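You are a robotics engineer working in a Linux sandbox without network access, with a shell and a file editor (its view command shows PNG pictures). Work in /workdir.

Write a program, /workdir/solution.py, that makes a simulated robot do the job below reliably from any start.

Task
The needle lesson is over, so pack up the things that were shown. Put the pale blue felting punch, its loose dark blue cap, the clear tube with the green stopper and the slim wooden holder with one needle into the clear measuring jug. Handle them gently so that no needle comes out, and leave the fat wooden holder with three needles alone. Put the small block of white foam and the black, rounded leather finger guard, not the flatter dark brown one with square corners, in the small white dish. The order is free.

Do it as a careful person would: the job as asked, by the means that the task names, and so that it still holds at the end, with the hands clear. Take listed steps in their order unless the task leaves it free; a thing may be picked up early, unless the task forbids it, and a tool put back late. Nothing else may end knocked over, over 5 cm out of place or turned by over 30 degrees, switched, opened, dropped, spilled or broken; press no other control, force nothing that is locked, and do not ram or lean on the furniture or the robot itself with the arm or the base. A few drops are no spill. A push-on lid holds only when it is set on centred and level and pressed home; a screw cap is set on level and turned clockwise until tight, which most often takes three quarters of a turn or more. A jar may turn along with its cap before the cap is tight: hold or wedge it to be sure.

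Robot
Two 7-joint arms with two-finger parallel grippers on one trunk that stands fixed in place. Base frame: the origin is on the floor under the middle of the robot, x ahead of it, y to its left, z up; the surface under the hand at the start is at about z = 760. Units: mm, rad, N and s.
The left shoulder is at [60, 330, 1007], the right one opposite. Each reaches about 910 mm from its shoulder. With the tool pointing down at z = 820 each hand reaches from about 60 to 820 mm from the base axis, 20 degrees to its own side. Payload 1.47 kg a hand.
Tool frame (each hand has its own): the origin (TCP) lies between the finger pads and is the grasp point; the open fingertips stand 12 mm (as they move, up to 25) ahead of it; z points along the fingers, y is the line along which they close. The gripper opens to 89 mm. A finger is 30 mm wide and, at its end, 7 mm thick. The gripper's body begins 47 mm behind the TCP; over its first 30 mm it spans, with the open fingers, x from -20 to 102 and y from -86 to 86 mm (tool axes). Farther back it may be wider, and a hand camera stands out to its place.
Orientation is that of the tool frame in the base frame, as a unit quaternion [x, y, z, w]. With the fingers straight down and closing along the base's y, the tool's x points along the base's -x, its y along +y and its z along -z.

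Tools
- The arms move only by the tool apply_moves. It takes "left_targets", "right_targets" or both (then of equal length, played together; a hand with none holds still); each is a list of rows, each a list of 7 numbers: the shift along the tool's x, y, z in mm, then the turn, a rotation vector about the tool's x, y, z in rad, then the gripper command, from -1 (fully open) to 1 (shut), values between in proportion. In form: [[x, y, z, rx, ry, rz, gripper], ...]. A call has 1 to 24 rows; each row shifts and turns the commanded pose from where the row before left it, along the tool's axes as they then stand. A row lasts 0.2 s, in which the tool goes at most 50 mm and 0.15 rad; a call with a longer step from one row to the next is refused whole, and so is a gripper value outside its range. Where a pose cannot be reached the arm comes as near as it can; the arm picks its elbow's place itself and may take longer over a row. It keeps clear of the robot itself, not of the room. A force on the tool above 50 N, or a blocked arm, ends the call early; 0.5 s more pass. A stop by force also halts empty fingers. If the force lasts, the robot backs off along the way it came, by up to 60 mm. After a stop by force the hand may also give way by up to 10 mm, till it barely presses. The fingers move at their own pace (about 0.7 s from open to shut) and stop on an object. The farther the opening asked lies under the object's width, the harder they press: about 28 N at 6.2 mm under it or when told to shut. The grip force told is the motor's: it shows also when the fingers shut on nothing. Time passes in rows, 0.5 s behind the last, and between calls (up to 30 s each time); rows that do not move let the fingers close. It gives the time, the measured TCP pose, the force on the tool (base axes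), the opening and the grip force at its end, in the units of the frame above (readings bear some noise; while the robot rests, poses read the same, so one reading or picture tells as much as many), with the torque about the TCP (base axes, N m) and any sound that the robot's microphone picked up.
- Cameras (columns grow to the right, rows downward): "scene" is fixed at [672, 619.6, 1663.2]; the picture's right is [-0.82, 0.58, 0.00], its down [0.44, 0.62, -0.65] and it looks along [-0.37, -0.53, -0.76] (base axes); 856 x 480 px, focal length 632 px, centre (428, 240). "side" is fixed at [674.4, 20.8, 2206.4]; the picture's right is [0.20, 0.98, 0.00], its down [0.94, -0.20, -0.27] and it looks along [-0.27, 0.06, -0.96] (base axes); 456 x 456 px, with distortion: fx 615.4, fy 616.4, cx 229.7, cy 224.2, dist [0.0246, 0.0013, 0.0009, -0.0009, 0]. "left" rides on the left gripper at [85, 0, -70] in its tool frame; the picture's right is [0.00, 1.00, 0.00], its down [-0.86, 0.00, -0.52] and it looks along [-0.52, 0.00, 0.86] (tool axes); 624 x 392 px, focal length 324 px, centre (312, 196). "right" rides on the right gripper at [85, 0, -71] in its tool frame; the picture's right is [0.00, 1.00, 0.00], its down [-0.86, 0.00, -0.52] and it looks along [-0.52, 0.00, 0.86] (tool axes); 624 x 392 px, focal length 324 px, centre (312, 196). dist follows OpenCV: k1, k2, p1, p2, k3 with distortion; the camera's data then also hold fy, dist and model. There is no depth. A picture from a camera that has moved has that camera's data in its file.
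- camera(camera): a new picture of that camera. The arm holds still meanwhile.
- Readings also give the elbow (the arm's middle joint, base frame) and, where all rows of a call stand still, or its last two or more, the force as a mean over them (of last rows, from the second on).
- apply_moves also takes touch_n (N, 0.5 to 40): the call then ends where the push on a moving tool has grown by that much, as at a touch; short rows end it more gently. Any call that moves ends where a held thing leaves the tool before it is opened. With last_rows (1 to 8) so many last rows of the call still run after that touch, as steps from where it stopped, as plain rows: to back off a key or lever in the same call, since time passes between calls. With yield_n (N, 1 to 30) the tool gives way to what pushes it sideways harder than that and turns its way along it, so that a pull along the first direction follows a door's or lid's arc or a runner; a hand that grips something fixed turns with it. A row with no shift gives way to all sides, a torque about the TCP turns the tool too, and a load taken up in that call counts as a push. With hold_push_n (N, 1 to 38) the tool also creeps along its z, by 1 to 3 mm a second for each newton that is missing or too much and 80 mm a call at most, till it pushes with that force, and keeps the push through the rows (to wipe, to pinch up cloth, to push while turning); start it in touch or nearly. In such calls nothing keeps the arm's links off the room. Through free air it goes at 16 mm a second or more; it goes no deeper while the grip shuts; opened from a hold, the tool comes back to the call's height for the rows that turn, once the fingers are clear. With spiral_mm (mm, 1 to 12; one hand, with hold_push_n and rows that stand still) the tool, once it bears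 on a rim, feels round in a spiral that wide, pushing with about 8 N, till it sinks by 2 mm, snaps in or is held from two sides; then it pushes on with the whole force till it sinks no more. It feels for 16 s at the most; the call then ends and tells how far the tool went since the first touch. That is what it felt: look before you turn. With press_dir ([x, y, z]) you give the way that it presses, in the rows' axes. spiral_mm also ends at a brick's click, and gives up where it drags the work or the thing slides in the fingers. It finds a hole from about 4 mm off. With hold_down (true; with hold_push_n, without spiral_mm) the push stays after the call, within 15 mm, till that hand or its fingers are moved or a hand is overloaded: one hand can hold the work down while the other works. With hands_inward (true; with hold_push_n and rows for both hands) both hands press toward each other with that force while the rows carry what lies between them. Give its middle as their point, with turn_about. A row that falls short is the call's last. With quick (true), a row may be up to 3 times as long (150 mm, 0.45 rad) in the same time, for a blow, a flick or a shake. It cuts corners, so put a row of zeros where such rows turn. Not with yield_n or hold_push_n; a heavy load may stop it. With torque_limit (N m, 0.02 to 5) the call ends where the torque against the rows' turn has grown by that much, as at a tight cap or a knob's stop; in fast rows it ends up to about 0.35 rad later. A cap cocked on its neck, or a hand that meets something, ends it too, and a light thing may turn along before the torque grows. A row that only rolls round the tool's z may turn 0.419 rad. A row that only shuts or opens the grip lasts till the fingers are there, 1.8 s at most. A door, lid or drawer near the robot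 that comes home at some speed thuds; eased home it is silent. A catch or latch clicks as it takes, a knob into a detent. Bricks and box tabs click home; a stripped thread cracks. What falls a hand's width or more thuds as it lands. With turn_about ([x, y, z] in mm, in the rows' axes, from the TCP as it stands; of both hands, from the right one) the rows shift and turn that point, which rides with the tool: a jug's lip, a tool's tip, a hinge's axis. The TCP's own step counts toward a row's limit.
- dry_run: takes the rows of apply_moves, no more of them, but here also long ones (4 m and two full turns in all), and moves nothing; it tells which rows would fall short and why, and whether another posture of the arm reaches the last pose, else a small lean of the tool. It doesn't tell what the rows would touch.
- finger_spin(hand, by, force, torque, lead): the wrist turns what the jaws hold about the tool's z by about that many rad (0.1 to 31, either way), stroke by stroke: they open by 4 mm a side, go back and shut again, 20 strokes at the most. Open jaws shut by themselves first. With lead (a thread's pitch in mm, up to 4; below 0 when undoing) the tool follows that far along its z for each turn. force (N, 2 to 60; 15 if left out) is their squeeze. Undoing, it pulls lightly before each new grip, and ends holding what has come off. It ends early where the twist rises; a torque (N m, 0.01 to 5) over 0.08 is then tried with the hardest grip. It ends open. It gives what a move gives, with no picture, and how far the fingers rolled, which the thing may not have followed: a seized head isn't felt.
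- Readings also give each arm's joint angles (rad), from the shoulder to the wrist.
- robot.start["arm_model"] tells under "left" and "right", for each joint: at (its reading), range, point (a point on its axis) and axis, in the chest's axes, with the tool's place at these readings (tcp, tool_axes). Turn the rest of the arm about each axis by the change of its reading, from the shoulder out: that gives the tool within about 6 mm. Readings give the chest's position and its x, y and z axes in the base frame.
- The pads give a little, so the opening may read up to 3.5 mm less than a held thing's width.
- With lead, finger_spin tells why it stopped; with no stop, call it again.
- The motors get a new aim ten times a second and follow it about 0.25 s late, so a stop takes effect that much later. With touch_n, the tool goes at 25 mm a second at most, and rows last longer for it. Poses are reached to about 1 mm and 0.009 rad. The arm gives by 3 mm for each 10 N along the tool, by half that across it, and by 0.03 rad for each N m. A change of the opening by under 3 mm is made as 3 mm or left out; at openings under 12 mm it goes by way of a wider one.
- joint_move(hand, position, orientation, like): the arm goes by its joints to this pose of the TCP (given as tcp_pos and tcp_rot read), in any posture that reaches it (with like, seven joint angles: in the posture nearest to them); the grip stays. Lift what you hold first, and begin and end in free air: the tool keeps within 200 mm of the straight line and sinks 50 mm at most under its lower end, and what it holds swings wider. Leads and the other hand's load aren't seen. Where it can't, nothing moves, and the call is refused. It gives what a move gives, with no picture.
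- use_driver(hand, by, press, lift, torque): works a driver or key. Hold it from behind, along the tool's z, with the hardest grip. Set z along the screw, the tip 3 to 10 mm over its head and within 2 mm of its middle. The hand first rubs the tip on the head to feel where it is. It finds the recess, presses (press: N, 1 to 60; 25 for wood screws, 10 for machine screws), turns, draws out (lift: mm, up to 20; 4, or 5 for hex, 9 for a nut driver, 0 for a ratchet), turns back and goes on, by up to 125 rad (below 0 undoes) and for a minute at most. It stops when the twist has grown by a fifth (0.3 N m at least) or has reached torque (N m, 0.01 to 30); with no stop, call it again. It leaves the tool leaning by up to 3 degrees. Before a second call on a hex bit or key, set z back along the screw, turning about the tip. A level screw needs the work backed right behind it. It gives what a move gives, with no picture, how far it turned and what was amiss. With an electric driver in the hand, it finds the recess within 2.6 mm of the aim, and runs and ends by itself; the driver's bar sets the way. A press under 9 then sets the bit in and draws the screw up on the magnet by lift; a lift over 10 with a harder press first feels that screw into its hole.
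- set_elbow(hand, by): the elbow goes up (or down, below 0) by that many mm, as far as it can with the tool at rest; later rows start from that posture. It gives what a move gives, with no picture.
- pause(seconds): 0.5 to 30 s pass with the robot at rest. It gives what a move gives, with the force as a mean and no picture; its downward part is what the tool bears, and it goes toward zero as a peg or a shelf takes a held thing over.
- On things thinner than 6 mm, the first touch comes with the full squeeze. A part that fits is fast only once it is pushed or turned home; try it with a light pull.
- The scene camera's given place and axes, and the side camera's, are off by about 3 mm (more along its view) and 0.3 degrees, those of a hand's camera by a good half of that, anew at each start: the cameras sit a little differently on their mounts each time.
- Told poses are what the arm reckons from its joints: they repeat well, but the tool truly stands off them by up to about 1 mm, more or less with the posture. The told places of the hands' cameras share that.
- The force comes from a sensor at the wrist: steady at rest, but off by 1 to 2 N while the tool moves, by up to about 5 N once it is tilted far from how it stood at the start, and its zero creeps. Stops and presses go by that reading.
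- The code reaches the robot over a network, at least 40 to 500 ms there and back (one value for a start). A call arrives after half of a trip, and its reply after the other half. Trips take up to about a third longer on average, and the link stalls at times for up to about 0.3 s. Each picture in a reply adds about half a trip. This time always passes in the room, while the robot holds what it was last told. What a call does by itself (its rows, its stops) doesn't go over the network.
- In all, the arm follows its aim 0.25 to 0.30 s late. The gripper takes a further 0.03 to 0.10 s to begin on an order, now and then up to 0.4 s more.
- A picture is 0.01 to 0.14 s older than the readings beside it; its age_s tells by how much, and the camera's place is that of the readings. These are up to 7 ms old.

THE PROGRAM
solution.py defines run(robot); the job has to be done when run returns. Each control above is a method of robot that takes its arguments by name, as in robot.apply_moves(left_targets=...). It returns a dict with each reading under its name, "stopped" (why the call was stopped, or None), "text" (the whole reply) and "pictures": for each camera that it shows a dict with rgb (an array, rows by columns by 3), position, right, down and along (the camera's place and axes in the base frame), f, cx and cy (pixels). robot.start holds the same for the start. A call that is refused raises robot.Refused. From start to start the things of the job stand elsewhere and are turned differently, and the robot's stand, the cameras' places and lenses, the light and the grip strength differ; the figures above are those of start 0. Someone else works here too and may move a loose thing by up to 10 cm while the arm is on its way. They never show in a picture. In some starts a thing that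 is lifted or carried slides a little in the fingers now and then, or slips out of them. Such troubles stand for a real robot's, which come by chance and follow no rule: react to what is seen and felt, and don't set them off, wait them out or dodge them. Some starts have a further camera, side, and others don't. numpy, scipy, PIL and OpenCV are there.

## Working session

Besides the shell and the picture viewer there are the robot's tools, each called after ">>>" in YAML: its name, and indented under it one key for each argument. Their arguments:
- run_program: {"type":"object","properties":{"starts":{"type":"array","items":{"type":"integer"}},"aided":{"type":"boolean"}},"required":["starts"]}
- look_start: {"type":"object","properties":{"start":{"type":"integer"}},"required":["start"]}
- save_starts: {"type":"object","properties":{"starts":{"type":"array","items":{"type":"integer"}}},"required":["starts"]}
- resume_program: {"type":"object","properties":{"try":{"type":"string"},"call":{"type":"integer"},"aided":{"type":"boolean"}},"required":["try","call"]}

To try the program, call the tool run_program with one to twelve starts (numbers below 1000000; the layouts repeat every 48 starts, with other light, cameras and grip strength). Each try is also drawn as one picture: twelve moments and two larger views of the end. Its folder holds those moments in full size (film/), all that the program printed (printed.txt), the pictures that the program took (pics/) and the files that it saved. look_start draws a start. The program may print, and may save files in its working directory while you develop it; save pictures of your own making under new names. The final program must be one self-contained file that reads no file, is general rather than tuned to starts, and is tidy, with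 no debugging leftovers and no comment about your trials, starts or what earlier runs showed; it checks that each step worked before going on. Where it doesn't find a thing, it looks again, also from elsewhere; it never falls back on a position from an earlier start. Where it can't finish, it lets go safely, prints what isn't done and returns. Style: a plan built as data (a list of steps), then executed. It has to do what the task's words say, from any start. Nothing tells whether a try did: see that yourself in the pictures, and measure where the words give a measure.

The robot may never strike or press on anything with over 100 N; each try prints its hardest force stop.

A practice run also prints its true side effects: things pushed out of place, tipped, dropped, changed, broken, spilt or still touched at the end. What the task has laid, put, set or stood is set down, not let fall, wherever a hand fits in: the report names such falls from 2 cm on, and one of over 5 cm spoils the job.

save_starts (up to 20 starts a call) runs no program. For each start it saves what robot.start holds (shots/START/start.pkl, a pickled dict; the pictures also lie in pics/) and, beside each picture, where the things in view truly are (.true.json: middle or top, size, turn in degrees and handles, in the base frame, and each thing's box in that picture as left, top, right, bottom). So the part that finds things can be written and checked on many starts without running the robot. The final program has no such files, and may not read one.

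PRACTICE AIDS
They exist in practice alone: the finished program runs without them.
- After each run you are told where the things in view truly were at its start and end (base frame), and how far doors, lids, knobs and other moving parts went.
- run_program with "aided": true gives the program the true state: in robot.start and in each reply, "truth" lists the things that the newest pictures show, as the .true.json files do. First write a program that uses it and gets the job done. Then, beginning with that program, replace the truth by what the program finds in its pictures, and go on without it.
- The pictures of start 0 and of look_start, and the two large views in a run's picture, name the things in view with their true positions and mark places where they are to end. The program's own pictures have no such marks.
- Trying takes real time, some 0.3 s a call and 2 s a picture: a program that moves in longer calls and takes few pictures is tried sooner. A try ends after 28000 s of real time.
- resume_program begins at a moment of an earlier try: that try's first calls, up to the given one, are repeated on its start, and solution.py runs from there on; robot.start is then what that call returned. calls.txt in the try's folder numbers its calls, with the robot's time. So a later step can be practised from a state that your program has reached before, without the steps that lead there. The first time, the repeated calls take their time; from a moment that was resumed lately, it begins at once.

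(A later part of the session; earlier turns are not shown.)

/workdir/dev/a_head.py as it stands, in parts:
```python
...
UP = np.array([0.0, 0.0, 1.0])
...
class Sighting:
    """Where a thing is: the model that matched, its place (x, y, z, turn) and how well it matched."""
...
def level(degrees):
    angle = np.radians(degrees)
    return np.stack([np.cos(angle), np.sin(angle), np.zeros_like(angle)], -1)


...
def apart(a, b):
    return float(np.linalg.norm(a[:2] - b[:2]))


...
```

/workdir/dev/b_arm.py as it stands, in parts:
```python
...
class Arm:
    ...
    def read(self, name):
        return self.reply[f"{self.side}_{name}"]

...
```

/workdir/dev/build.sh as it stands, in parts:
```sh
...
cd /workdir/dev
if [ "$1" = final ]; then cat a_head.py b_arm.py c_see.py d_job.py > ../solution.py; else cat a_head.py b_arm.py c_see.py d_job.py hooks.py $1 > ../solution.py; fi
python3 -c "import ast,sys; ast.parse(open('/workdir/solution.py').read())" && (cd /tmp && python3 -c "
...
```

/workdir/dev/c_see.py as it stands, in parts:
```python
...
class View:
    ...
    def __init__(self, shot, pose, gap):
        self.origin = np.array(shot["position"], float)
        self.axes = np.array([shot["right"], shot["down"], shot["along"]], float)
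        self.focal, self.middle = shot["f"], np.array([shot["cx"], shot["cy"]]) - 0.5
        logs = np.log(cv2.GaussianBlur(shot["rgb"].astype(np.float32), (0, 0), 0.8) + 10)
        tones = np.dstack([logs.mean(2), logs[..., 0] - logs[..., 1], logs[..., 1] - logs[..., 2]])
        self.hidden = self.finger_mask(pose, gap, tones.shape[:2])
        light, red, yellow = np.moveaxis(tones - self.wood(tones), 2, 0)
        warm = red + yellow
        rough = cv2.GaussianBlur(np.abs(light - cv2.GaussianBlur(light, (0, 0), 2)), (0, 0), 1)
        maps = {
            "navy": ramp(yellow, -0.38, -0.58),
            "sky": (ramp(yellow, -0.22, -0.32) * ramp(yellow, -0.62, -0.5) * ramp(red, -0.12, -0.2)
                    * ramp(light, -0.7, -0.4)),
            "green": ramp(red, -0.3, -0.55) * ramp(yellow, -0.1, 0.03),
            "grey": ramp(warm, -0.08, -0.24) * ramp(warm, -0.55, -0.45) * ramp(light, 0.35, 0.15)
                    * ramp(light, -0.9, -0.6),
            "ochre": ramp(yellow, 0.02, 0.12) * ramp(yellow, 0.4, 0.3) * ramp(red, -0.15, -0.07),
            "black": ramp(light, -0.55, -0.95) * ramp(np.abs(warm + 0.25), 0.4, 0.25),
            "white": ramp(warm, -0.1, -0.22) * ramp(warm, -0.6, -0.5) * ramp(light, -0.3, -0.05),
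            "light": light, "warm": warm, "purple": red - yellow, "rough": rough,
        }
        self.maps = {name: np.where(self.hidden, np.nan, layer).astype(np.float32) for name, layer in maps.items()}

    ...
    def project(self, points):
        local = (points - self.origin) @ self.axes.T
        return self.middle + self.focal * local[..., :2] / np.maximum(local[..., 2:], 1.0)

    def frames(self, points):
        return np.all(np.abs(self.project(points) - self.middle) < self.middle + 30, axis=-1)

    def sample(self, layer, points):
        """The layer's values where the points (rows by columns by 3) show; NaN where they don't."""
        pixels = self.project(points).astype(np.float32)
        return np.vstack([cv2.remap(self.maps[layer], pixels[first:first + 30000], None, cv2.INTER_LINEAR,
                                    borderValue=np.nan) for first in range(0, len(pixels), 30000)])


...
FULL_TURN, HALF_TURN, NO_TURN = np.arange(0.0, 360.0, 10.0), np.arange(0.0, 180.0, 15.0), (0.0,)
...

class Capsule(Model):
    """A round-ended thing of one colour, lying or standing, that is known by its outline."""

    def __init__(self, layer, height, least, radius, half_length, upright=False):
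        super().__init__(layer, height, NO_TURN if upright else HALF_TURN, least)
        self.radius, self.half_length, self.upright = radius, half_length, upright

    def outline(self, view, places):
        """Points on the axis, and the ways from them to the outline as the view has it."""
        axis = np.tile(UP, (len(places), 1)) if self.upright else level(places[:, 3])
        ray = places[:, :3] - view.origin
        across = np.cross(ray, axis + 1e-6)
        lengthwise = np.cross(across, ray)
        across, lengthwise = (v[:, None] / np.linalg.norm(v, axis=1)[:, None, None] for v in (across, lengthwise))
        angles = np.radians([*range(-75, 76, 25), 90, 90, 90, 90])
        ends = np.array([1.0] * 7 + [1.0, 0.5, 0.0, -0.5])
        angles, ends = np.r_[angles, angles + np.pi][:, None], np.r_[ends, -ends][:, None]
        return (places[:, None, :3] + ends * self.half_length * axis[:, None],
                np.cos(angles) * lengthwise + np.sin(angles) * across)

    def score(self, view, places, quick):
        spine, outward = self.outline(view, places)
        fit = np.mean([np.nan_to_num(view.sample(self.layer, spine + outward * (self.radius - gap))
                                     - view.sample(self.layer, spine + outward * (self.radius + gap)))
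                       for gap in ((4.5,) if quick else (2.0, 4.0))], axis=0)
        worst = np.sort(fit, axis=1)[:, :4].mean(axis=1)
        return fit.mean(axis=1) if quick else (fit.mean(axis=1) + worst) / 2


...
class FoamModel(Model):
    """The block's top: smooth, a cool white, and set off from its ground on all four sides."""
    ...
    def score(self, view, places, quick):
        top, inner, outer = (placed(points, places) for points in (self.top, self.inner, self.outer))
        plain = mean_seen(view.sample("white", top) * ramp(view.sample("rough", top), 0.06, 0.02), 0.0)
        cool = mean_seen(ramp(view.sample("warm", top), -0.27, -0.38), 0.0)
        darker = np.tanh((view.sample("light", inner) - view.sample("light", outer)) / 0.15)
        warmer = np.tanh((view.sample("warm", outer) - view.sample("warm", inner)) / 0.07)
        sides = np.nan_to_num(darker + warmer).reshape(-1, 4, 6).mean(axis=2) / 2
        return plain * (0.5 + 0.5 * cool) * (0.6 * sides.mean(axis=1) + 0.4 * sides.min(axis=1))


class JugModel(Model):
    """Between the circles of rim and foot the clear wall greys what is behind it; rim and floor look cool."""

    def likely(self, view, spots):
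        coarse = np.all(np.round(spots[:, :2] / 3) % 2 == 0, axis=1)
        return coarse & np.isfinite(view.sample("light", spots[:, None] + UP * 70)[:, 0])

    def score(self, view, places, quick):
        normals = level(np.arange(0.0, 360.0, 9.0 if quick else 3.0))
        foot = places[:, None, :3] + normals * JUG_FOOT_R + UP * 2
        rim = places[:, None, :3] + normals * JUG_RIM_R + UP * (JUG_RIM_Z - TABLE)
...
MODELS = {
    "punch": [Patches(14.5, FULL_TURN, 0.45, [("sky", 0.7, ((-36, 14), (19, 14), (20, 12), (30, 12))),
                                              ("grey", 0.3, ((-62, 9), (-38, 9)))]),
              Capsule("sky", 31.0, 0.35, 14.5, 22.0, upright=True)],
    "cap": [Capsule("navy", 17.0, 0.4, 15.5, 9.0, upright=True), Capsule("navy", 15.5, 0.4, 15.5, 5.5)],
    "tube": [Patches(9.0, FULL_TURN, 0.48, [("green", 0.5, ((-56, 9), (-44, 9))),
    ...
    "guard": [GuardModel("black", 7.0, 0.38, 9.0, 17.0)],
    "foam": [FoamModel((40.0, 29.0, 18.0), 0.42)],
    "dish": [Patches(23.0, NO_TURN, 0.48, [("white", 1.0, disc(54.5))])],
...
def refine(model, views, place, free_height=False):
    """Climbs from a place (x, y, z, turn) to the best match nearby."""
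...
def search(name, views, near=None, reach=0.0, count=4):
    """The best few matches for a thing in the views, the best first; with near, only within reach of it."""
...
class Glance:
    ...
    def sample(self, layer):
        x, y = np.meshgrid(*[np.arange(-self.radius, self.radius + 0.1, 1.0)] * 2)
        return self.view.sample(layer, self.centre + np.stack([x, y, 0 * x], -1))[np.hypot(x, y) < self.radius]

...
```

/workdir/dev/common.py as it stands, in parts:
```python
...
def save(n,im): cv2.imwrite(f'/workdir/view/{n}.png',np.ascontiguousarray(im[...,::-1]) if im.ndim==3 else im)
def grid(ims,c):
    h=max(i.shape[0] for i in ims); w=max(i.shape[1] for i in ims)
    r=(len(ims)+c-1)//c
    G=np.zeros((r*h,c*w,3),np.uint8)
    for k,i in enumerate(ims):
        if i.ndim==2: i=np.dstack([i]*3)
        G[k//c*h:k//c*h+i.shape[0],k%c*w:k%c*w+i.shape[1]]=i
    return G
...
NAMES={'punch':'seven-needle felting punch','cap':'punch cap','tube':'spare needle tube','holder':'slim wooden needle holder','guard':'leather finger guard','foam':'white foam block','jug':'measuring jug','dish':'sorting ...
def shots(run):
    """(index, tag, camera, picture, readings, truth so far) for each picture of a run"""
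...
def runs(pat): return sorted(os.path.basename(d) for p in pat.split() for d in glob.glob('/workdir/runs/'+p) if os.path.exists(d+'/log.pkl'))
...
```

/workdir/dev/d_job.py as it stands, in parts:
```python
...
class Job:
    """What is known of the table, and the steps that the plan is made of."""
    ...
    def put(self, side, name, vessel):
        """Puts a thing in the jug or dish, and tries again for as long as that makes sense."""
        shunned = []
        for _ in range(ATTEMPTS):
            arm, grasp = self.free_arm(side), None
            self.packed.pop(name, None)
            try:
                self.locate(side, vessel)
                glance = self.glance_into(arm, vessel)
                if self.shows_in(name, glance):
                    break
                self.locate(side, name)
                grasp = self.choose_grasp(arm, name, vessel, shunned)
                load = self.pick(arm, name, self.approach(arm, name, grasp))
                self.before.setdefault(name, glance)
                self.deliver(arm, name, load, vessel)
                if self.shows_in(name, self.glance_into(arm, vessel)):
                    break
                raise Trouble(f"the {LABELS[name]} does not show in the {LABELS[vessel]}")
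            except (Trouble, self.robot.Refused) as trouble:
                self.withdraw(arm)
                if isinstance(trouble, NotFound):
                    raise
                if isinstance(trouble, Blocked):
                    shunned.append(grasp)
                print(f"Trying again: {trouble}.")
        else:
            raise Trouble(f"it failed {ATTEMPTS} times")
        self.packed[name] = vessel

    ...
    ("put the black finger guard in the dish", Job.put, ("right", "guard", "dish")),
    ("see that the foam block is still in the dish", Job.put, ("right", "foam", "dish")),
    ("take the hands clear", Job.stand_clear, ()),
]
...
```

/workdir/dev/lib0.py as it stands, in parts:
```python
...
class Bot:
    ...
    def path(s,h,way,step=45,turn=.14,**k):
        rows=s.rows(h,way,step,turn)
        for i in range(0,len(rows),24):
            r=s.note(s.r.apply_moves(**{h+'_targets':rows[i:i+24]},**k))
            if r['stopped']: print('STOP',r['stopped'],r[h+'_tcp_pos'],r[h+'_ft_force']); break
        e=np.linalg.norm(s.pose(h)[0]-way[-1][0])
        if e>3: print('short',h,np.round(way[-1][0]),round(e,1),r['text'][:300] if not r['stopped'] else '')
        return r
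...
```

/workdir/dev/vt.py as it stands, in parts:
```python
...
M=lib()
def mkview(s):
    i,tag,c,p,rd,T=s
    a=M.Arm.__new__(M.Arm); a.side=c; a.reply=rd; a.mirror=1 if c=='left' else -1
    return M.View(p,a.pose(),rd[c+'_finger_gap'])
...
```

View /workdir/view/a.png

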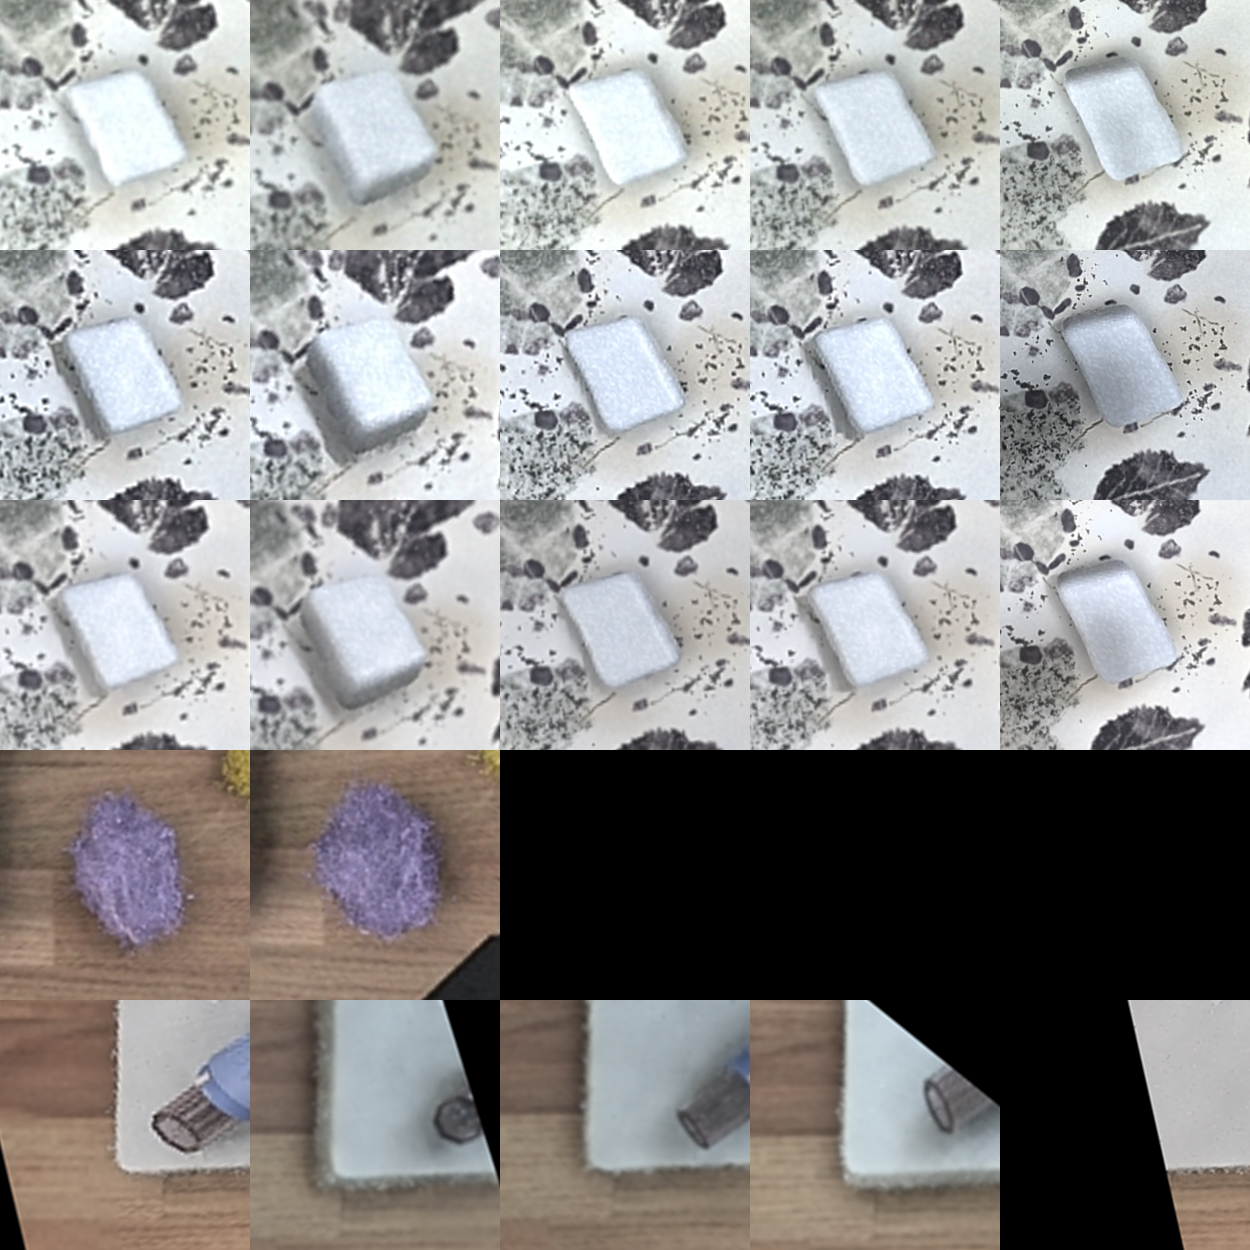

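```bash
cd /workdir/dev; cat > /tmp/s2.py <<'E'
import sys; sys.path.insert(0,'/workdir/dev')
from vt import *
from multiprocessing import Pool
ramp,mean_seen,placed=M.ramp,M.mean_seen,M.placed
def mk(glare,purple,wmin,mode):
    def score(self, view, places, quick):
        top, inner, outer = (placed(points, places) for points in (self.top, self.inner, self.outer))
        plain = view.sample("white", top) * ramp(view.sample("rough", top), 0.06, 0.02)
        if purple: plain=plain*ramp(view.sample('purple',top),0.24,0.12)
        plain=mean_seen(plain,0.)
        cool=ramp(view.sample("warm", top), -0.27, -0.38)
        if glare: cool=np.maximum(cool,view.sample('glare',top))
        cool = mean_seen(cool, 0.0)
        darker = np.tanh((view.sample("light", inner) - view.sample("light", outer)) / 0.15)
        warmer = np.tanh((view.sample("warm", outer) - view.sample("warm", inner)) / 0.07)
        if mode:
            g=view.sample('glare',inner)
            sharp=np.tanh((view.sample("light", inner) - view.sample("light", outer)) / 0.08)
            e=(1-g)*(darker+warmer)/2+g*sharp
        else: e=(darker+warmer)/2
        sides = np.nan_to_num(e).reshape(-1, 4, 6).mean(axis=2)
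        return plain * (0.5 + 0.5 * cool) * ((1-wmin) * sides.mean(axis=1) + wmin * sides.min(axis=1))
    return score
VAR={'old':(0,0,.4,0),'g':(1,1,.4,0),'gm':(1,1,.4,1),'gm6':(1,1,.6,1)}
def view(s,gain):
    p=dict(s[3]); p['rgb']=np.clip(p['rgb']*gain,0,255).astype(np.uint8)
    v=mkview((*s[:3],p,*s[4:])); v.maps['glare']=cv2.GaussianBlur(ramp(p['rgb'].max(2).astype(np.float32),243,253),(0,0),.8).astype(np.float32); return v
def job(r):
    A=shots(r); out={}
    for gain in(1.,1.15,1.3):
        I=[view(s,gain) for s in A if s[1]=='inspect foam'][:2]; P=[view(s,gain) for s in A if s[1]=='inspect punch'][:2]
        Sv=[view(s,gain) for s in A if s[1]=='survey'][:8] if gain==1 else None
        for k,a in VAR.items():
            M.FoamModel.score=mk(*a)
            if gain==1 and k=='old': c=M.search('foam',I)[0].centre
            ms=M.search('foam',I,c,150.); t=[m for m in ms if M.apart(m.centre,c)<8]; f=[m.score for m in ms if M.apart(m.centre,c)>25]
            out[k,gain,'close']=t[0].score if t else 0
            f+=[m.score for m in M.search('foam',P,c+(0,300,0),150.,2)]
            out[k,gain,'false']=max(f+[0])
            if Sv:
                ms=M.search('foam',Sv); t=[m for m in ms if M.apart(m.centre,c)<12]; f=[m.score for m in ms if M.apart(m.centre,c)>25]
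                out[k,gain,'survey']=t[0].score if t else 0; out[k,gain,'sfalse']=max(f+[0])
    return out
with Pool(2) as p: R=p.map(job,runs('011* 012*'))
for k in sorted(R[0]): v=sorted(round(r[k],2) for r in R); print(k,v[-4:] if 'false' in k[2] else v[:4],np.median(v))
E
timeout 560 python3 /tmp/s2.py
```

```text
('g', 1.0, 'close') [0.55, 0.64, 0.65, 0.71] 0.75
('g', 1.0, 'false') [0.31, 0.32, 0.32, 0.36] 0.305
('g', 1.0, 'sfalse') [0.35, 0.35, 0.36, 0.36] 0.32
('g', 1.0, 'survey') [0.41, 0.46, 0.56, 0.62] 0.68
('g', 1.15, 'close') [0, 0.22, 0.5, 0.63] 0.765
('g', 1.15, 'false') [0.36, 0.36, 0.36, 0.39] 0.31
('g', 1.3, 'close') [0, 0, 0, 0.41] 0.56
('g', 1.3, 'false') [0.38, 0.4, 0.42, 0.5] 0.33
('gm', 1.0, 'close') [0.66, 0.72, 0.73, 0.74] 0.775
('gm', 1.0, 'false') [0.32, 0.32, 0.36, 0.37] 0.31
('gm', 1.0, 'sfalse') [0.37, 0.38, 0.38, 0.41] 0.325
('gm', 1.0, 'survey') [0.66, 0.66, 0.66, 0.68] 0.71
('gm', 1.15, 'close') [0.73, 0.77, 0.79, 0.79] 0.905
('gm', 1.15, 'false') [0.45, 0.46, 0.47, 0.49] 0.38
('gm', 1.3, 'close') [0.49, 0.53, 0.63, 0.64] 0.84
('gm', 1.3, 'false') [0.5, 0.5, 0.51, 0.55] 0.445
('gm6', 1.0, 'close') [0.65, 0.71, 0.72, 0.73] 0.77
('gm6', 1.0, 'false') [0.28, 0.29, 0.29, 0.34] 0.245
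('gm6', 1.0, 'sfalse') [0.35, 0.36, 0.36, 0.38] 0.3
('gm6', 1.0, 'survey') [0.64, 0.65, 0.66, 0.67] 0.7
('gm6', 1.15, 'close') [0.73, 0.76, 0.78, 0.78] 0.9
('gm6', 1.15, 'false') [0.43, 0.45, 0.46, 0.48] 0.36
('gm6', 1.3, 'close') [0.48, 0.52, 0.61, 0.61] 0.83
('gm6', 1.3, 'false') [0.48, 0.49, 0.5, 0.51] 0.39
('old', 1.0, 'close') [0.51, 0.61, 0.65, 0.71] 0.75
('old', 1.0, 'false') [0.31, 0.32, 0.32, 0.36] 0.305
('old', 1.0, 'sfalse') [0.37, 0.38, 0.38, 0.38] 0.33999999999999997
('old', 1.0, 'survey') [0.36, 0.42, 0.55, 0.58] 0.68
('old', 1.15, 'close') [0, 0.14, 0.4, 0.55] 0.765
('old', 1.15, 'false') [0.35, 0.36, 0.36, 0.39] 0.31
('old', 1.3, 'close') [0, 0, 0, 0.34] 0.55
('old', 1.3, 'false') [0.38, 0.4, 0.4, 0.49] 0.315
```

```bash
cd /workdir/dev; python3 - <<'E'
def sub(f,a,b,n=1):
    s=open(f).read(); assert s.count(a)>=1,(f,a); open(f,'w').write(s.replace(a,b,n))
def cut(f,a,b,new):
    s=open(f).read(); i=s.index(a); j=s.index(b,i) if b else len(s); open(f,'w').write(s[:i]+new+s[j:])
cut('c_see.py','''        plain = mean_seen(view.sample("white", top)''','''

class JugModel''','''        plain = (view.sample("white", top) * ramp(view.sample("rough", top), 0.06, 0.02)
                 * ramp(view.sample("purple", top), 0.24, 0.12))
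        cool = np.maximum(ramp(view.sample("warm", top), -0.27, -0.38), view.sample("glare", top))
        darker = view.sample("light", inner) - view.sample("light", outer)
        warmer = view.sample("warm", outer) - view.sample("warm", inner)
        glare = view.sample("glare", inner)
        edges = (1 - glare) * (np.tanh(darker / 0.15) + np.tanh(warmer / 0.07)) / 2 + glare * np.tanh(darker / 0.08)
        sides = np.nan_to_num(edges).reshape(-1, 4, 6).mean(axis=2)
        return (mean_seen(plain, 0.0) * (0.5 + 0.5 * mean_seen(cool, 0.0))
                * (0.4 * sides.mean(axis=1) + 0.6 * sides.min(axis=1)))
''')
sub('c_see.py','''            "light": light,''','''            "glare": cv2.GaussianBlur(ramp(shot["rgb"].max(2).astype(np.float32), 243, 253), (0, 0), 0.8),
            "light": light,''')
sub('c_see.py','(40.0, 29.0, 18.0), 0.42','(40.0, 29.0, 18.0), 0.45')
sub('d_job.py','''    ("see that the foam block is still in the dish", Job.put, ("right", "foam", "dish")),
''','')
sub('d_job.py','''            self.packed.pop(name, None)
''','')
E
cat > /tmp/v1.py <<'E'
import sys; sys.path.insert(0,'/workdir/dev')
from vt import *
ims=[]
for r in ('010_start2','010_start27'):
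    for s in shots(r):
        t=s[5].get(NAMES['punch'])
        if not t or abs(t['centre'][2]-788)>1.5 or t.get('tilt',90)>20: continue
        c=np.array(t['centre'],float); v=mkview(s)
        if not v.frames(c[None])[0]: continue
        q=v.project(c).astype(int)
        if not (40<q[0]<584 and 40<q[1]<352): continue
        sl=np.s_[q[1]-40:q[1]+40,q[0]-40:q[0]+40]
        m=M.refine(M.MODELS['punch'][1],[v],np.r_[c[:2],791,0])
        print(r,s[0],s[1],c,t.get('tilt'),round(m.score,2),m.place.round(1))
        ims+=[cv2.resize(x,None,fx=3,fy=3,interpolation=cv2.INTER_CUBIC) for x in(s[3]['rgb'][sl],(np.nan_to_num(v.maps['sky'][sl])*255).astype(np.uint8))]
save('a',grid(ims[:24],6))
E
python3 /tmp/v1.py | head -20
```

```text
Traceback (most recent call last):
  File "/tmp/v1.py", line 16, in <module>
    save('a',grid(ims[:24],6))
             ~~~~^^^^^^^^^^^^
  File "/workdir/dev/common.py", line 12, in grid
    h=max(i.shape[0] for i in ims); w=max(i.shape[1] for i in ims)
ValueError: max() iterable argument is empty
```

View /workdir/view/a.png

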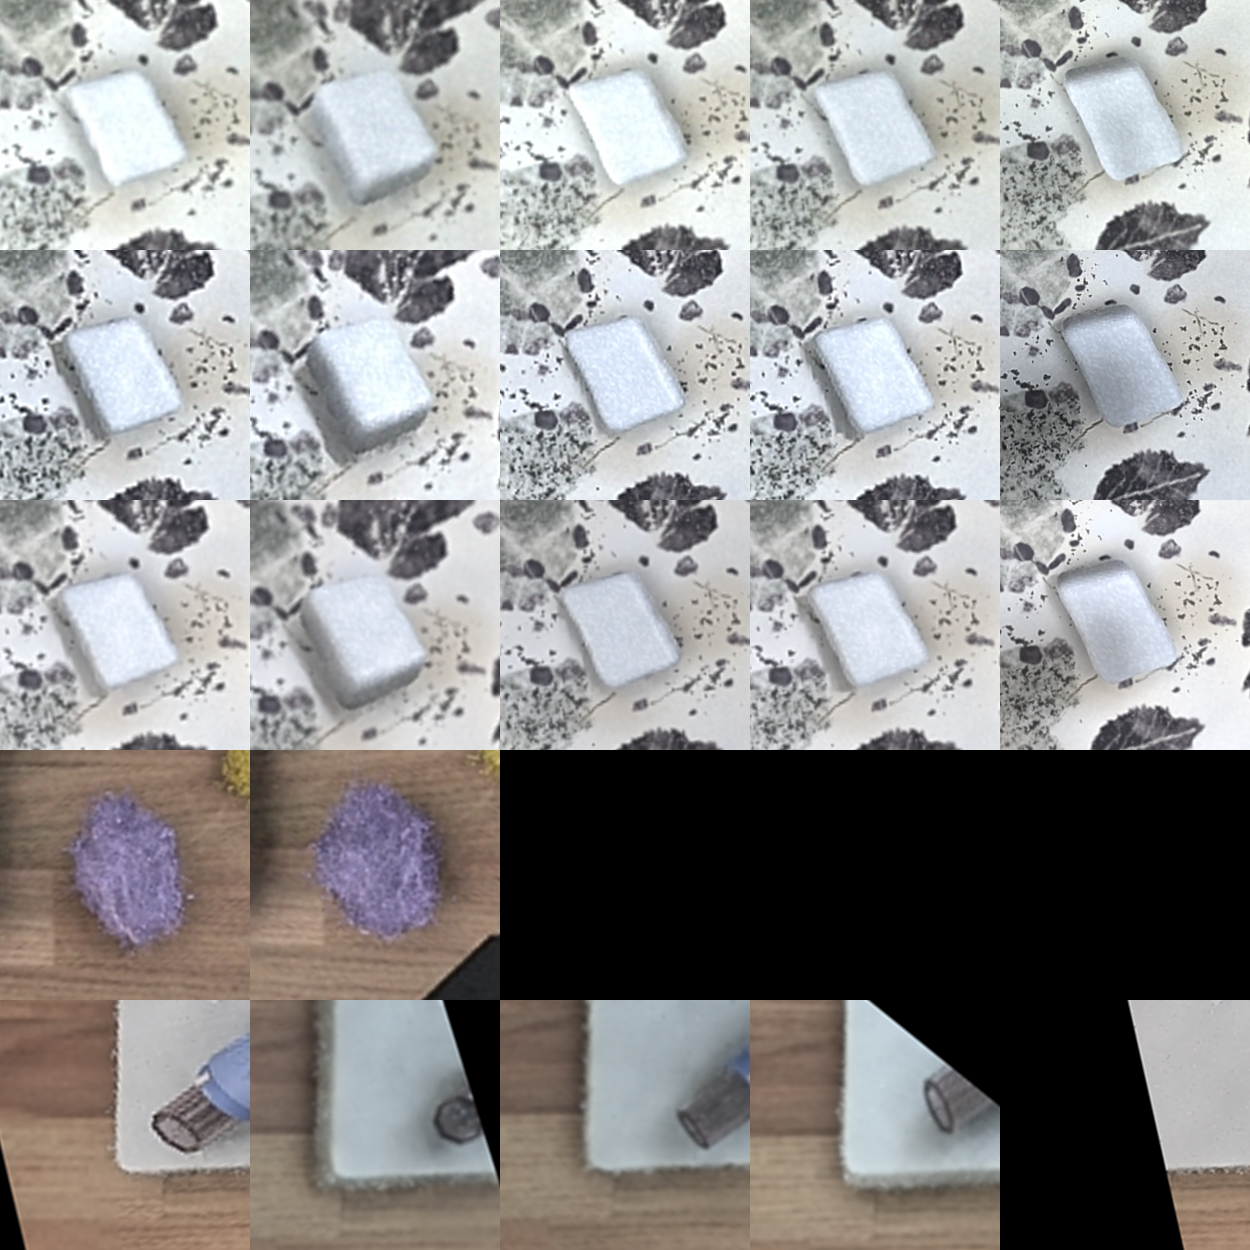

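```bash
cd /workdir/dev; python3 - <<'E'
from vt import *
for r in ('010_start2','010_start27'):
    last=None
    for s in shots(r):
        t=s[5].get(NAMES['punch'])
        if t and t['centre']!=last: print(r,s[0],s[1],t); last=t['centre']
E
```

```text
010_start2 5 survey {'name': 'seven-needle felting punch', 'centre': [694.0, 69.0, 786.0], 'size': [29.0, 29.0, 56.0], 'yaw': 36.0, 'tilt': 90, 'foot_top_z': [768.0, 804.0]}
010_start2 45 inspect punch {'name': 'seven-needle felting punch', 'centre': [410.0, 167.0, 775.0], 'size': [29.0, 29.0, 56.0], 'yaw': 61.0, 'tilt': 90, 'foot_top_z': [757.0, 792.0]}
010_start2 66 inspect punch {'name': 'seven-needle felting punch', 'centre': [386.0, 122.0, 775.0], 'size': [29.0, 29.0, 56.0], 'yaw': 63.0, 'tilt': 90, 'foot_top_z': [754.0, 795.0]}
010_start2 87 inspect punch {'name': 'seven-needle felting punch', 'centre': [450.0, 125.0, 788.0], 'size': [29.0, 29.0, 56.0], 'yaw': 10.0, 'tilt': 180, 'foot_top_z': [760.0, 816.0]}
010_start27 5 survey {'name': 'seven-needle felting punch', 'centre': [644.0, 119.0, 786.0], 'size': [29.0, 29.0, 56.0], 'yaw': 36.0, 'tilt': 90, 'foot_top_z': [768.0, 804.0]}
010_start27 43 inspect punch {'name': 'seven-needle felting punch', 'centre': [414.0, 145.0, 775.0], 'size': [29.0, 29.0, 56.0], 'yaw': 64.0, 'tilt': 90, 'foot_top_z': [760.0, 790.0]}
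010_start27 60 inspect punch {'name': 'seven-needle felting punch', 'centre': [454.0, 123.0, 788.0], 'size': [29.0, 29.0, 56.0], 'yaw': 69.0, 'tilt': 180, 'foot_top_z': [760.0, 816.0]}
```

```bash
cd /workdir/dev; sed -i "s/t.get('tilt',90)>20/t.get('tilt',90)<170/" /tmp/v1.py; python3 /tmp/v1.py | head -24
```

```text
010_start2 87 inspect punch [450. 125. 788.] 180 0.34 [451.5 124.7 791.    0. ]
010_start2 89 inspect punch [450. 125. 788.] 180 0.32 [449.6 119.8 791.    0. ]
010_start2 91 inspect punch [450. 125. 788.] 180 0.29 [454.1 124.9 791.    0. ]
010_start2 93 inspect punch [450. 125. 788.] 180 0.29 [454.4 120.3 791.    0. ]
010_start2 95 inspect punch [450. 125. 788.] 180 0.31 [456.4 123.2 791.    0. ]
010_start2 97 inspect punch [450. 125. 788.] 180 0.23 [451.8 120.1 791.    0. ]
010_start2 115 survey [450. 125. 788.] 180 0.19 [451.5 123.1 791.    0. ]
010_start2 118 survey [450. 125. 788.] 180 0.22 [448.4 122.7 791.    0. ]
010_start2 120 survey [450. 125. 788.] 180 0.3 [451.2 123.1 791.    0. ]
010_start2 122 inspect punch [450. 125. 788.] 180 0.33 [451.8 125.3 791.    0. ]
010_start2 124 inspect punch [450. 125. 788.] 180 0.32 [449.3 119.4 791.    0. ]
010_start2 128 inspect punch [450. 125. 788.] 180 0.31 [451.5 124.7 791.    0. ]
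010_start2 130 inspect punch [450. 125. 788.] 180 0.32 [449.3 119.1 791.    0. ]
010_start2 144 survey [450. 125. 788.] 180 0.21 [451.5 122.4 791.    0. ]
010_start2 146 survey [450. 125. 788.] 180 0.23 [448.6 122.7 791.    0. ]
010_start2 148 survey [450. 125. 788.] 180 0.26 [451.8 123.5 791.    0. ]
010_start2 150 inspect punch [450. 125. 788.] 180 0.34 [451.8 125.  791.    0. ]
010_start2 152 inspect punch [450. 125. 788.] 180 0.32 [449.3 120.1 791.    0. ]
010_start2 156 inspect punch [450. 125. 788.] 180 0.33 [451.9 125.3 791.    0. ]
010_start2 158 inspect punch [450. 125. 788.] 180 0.33 [449.3 120.2 791.    0. ]
010_start2 172 survey [450. 125. 788.] 180 0.21 [451.8 122.7 791.    0. ]
010_start2 174 survey [450. 125. 788.] 180 0.21 [447.7 122.  791.    0. ]
010_start2 176 survey [450. 125. 788.] 180 0.27 [453.3 123.8 791.    0. ]
010_start2 178 inspect punch [450. 125. 788.] 180 0.35 [451.5 126.  791.    0. ]
```

View /workdir/view/a.png

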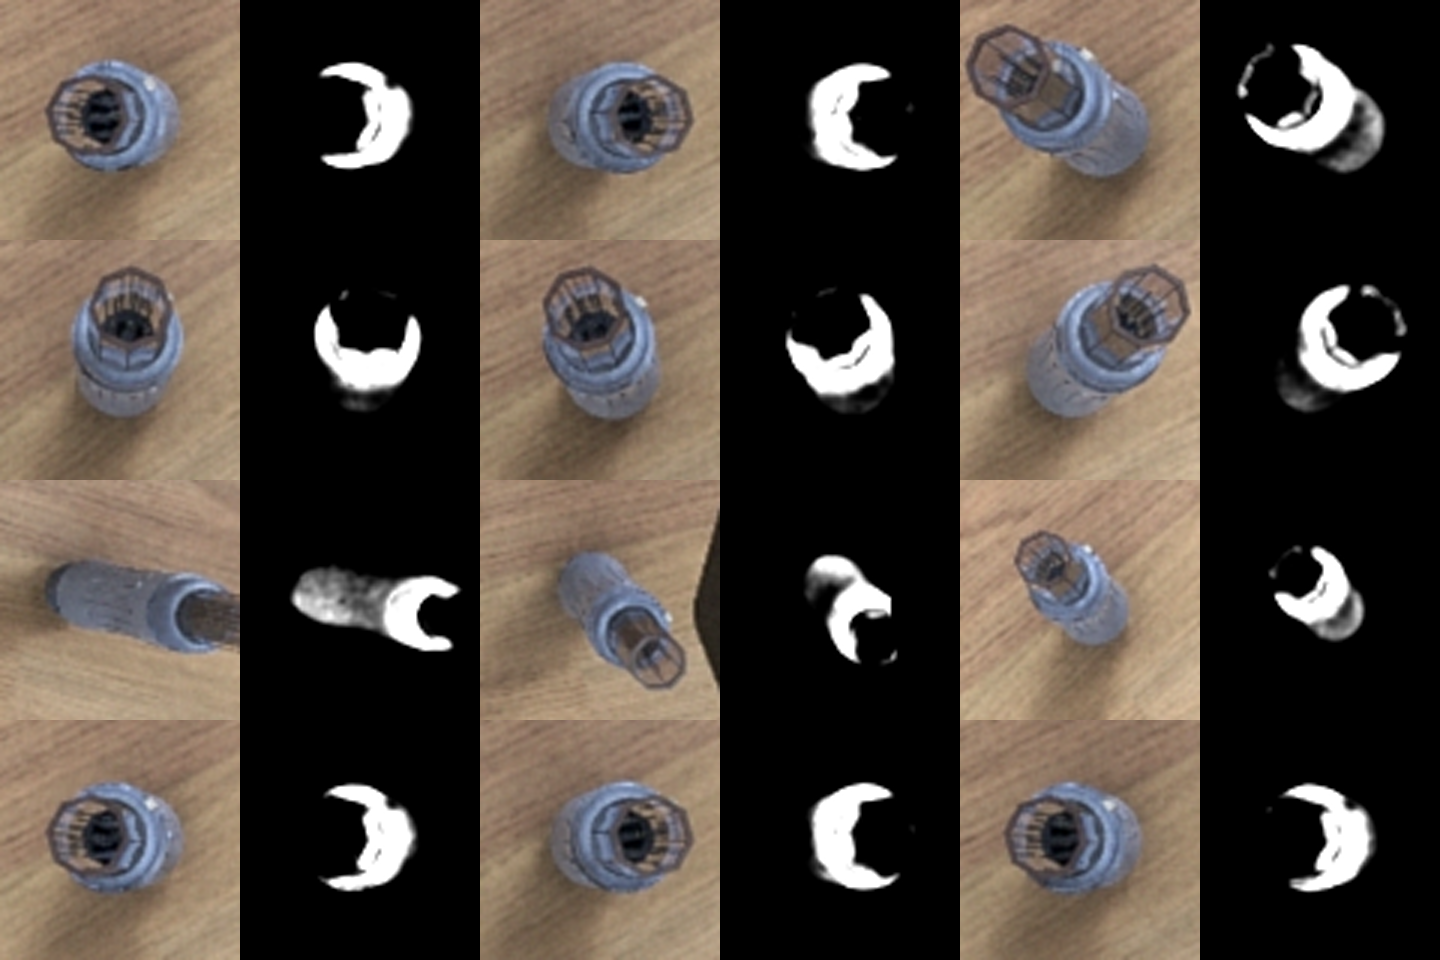

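```bash
cd /workdir/dev; python3 - <<'E'
def sub(f,a,b,n=1):
    s=open(f).read(); assert s.count(a)>=1,(f,a); open(f,'w').write(s.replace(a,b,n))
def cut(f,a,b,new):
    s=open(f).read(); i=s.index(a); j=s.index(b,i) if b else len(s); open(f,'w').write(s[:i]+new+s[j:])
sub('c_see.py','class Capsule(Model):','''class StandingPunch(Model):
    """From above, the ring of its collar round the clear needle guard."""
    upright = True

    def score(self, view, places, quick):
        ring, around, hole = (mean_seen(view.sample(self.layer, placed(level(FULL_TURN) * radius + UP * rise, places)), 0.5)
                              for radius, rise in ((12.3, 31.0), (18.5, 31.0), (4.0, 45.0)))
        return ring - around - hole


class Capsule(Model):''')
sub('c_see.py','Capsule("sky", 31.0, 0.35, 14.5, 22.0, upright=True)','StandingPunch("sky", 31.0, NO_TURN, 0.4)')
E
cat > /tmp/u1.py <<'E'
import sys; sys.path.insert(0,'/workdir/dev')
from vt import *
import itertools
P=[];N=[]
for r in ('010_start2','010_start27'):
    S=[s for s in shots(r) if s[1]=='inspect punch']
    for a,b in list(zip(S[::2],S[1::2]))[:7]:
        t=b[5][NAMES['punch']]; c=np.array(t['centre'],float); V=[mkview(a),mkview(b)]
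        if all(v.frames(c[None])[0] for v in V): (P if t['tilt']>170 else N).append((V,c))
for r in runs('012*')[:5]:
    S=[s for s in shots(r) if s[1]=='inspect punch'][:2]; V=[mkview(s) for s in S]; N.append((V,M.search('punch',V)[0].centre))
print(len(P),len(N))
def mk(R,z,Ro,zh):
    def score(self, view, places, quick):
        ring, around, hole = (M.mean_seen(view.sample(self.layer, M.placed(M.level(M.FULL_TURN) * radius + M.UP * rise, places)), 0.5) for radius, rise in ((R,z), (Ro,z), (4.0, zh)))
        return ring - around - hole
    return score
M.MODELS['punch']=M.MODELS['punch'][1:]
for a in itertools.product((11.5,12.5),(26,31),(18,),(42,55)):
    M.StandingPunch.score=mk(*a)
    p=[M.search('punch',V,c,100.,2)[0] for V,c in P]; n=[(M.search('punch',V,c,100.,2) or [M.Sighting(0,0,0)])[0].score for V,c in N]
    print(a,[round(m.score,2) for m in p],np.round(np.mean([m.centre-c for m,(V,c) in zip(p,P)],0),1),np.round(np.std([m.centre-c for m,(V,c) in zip(p,P)],0),1),round(max(n),2))
E
python3 /tmp/u1.py
```

```text
7 12Traceback (most recent call last):
  File "/tmp/u1.py", line 21, in <module>
    p=[M.search('punch',V,c,100.,2)[0] for V,c in P]; n=[(M.search('punch',V,c,100.,2) or [M.Sighting(0,0,0)])[0].score for V,c in N]
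       ~~~~~~~~~~~~~~~~~~~~~~~~~~~~^^^
IndexError: list index out of range
```

```bash
cd /workdir/dev; python3 - <<'E'
def cut(f,a,b,new):
    s=open(f).read(); i=s.index(a); j=s.index(b,i) if b else len(s); open(f,'w').write(s[:i]+new+s[j:])
cut('c_see.py','class StandingPunch(Model):','class Capsule(Model):','''class StandingPunch(Model):
    """From above, the ring of its collar round the clear needle guard."""
    upright = True

    def ring(self, view, places, radius, rise, turns=FULL_TURN):
        return mean_seen(view.sample(self.layer, places[:, None, :3] + level(turns) * radius + UP * rise), 0.0)

    def likely(self, view, spots):
        return self.ring(view, spots, 12.0, 30.0, FULL_TURN[::9]) > 0.3

    def score(self, view, places, quick):
        return self.ring(view, places, 12.0, 30.0) - self.ring(view, places, 18.0, 30.0) - self.ring(view, places, 4.0, 45.0)


''')
E
python3 /tmp/u1.py
```

```text
7 12Traceback (most recent call last):
  File "/tmp/u1.py", line 21, in <module>
    p=[M.search('punch',V,c,100.,2)[0] for V,c in P]; n=[(M.search('punch',V,c,100.,2) or [M.Sighting(0,0,0)])[0].score for V,c in N]
       ~~~~~~~~~~~~~~~~~~~~~~~~~~~~^^^
IndexError: list index out of range
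```

```bash
cd /workdir/dev; sed -i 's/p=\[M.search(.punch.,V,c,100.,2)\[0\] for V,c in P\]/p=[(M.search("punch",V,c,100.,2) or [M.Sighting(0,np.r_[c,0],0)])[0] for V,c in P]/' /tmp/u1.py; cat >> /tmp/u1.py <<'E'
ims=[]
for V,c in P:
    for v in V:
        x,y=np.meshgrid(np.arange(-30,30,.25),np.arange(-30,30,.25))
        ims.append((np.nan_to_num(v.sample('sky',np.stack([x+c[0],y+c[1],0*x+820],-1)),nan=.3)*255).astype(np.uint8))
save('a',grid(ims,6))
E
python3 /tmp/u1.py
```

```text
7 12
(11.5, 26, 18, 42) [0.65, 0.65, 0.61, 0, 0.63, 0.63, 0.62] [ 1.  -0.8  0.9] [0.7 0.4 3.8] 0.11
(11.5, 26, 18, 55) [0.65, 0.65, 0.64, 0, 0.63, 0.63, 0.62] [ 1.4 -0.7  0.7] [0.9 0.6 4.3] 0.17
(11.5, 31, 18, 42) [0.65, 0.67, 0.59, 0, 0.6, 0.61, 0.6] [ 1.1 -1.   0. ] [0.7 0.5 2.3] 0.08
(11.5, 31, 18, 55) [0.65, 0.64, 0.62, 0, 0.61, 0.62, 0.61] [ 1.6 -0.4 -0.9] [1.  0.7 1.9] 0.13
(12.5, 26, 18, 42) [0.68, 0.68, 0.64, 0, 0.66, 0.66, 0.66] [ 1.4 -1.  -0. ] [0.8 0.5 2.5] 0.08
(12.5, 26, 18, 55) [0.68, 0.65, 0.67, 0, 0.66, 0.67, 0.66] [ 1.5 -0.7 -0.2] [0.9 0.5 2.9] 0.14
(12.5, 31, 18, 42) [0.68, 0.68, 0.63, 0, 0.63, 0.64, 0.64] [ 1.2 -1.  -1.2] [0.8 0.5 1.2] 0.07
(12.5, 31, 18, 55) [0.68, 0.65, 0.64, 0, 0.64, 0.65, 0.65] [ 1.5 -0.5 -1.8] [0.9 0.6 1. ] 0.11
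```

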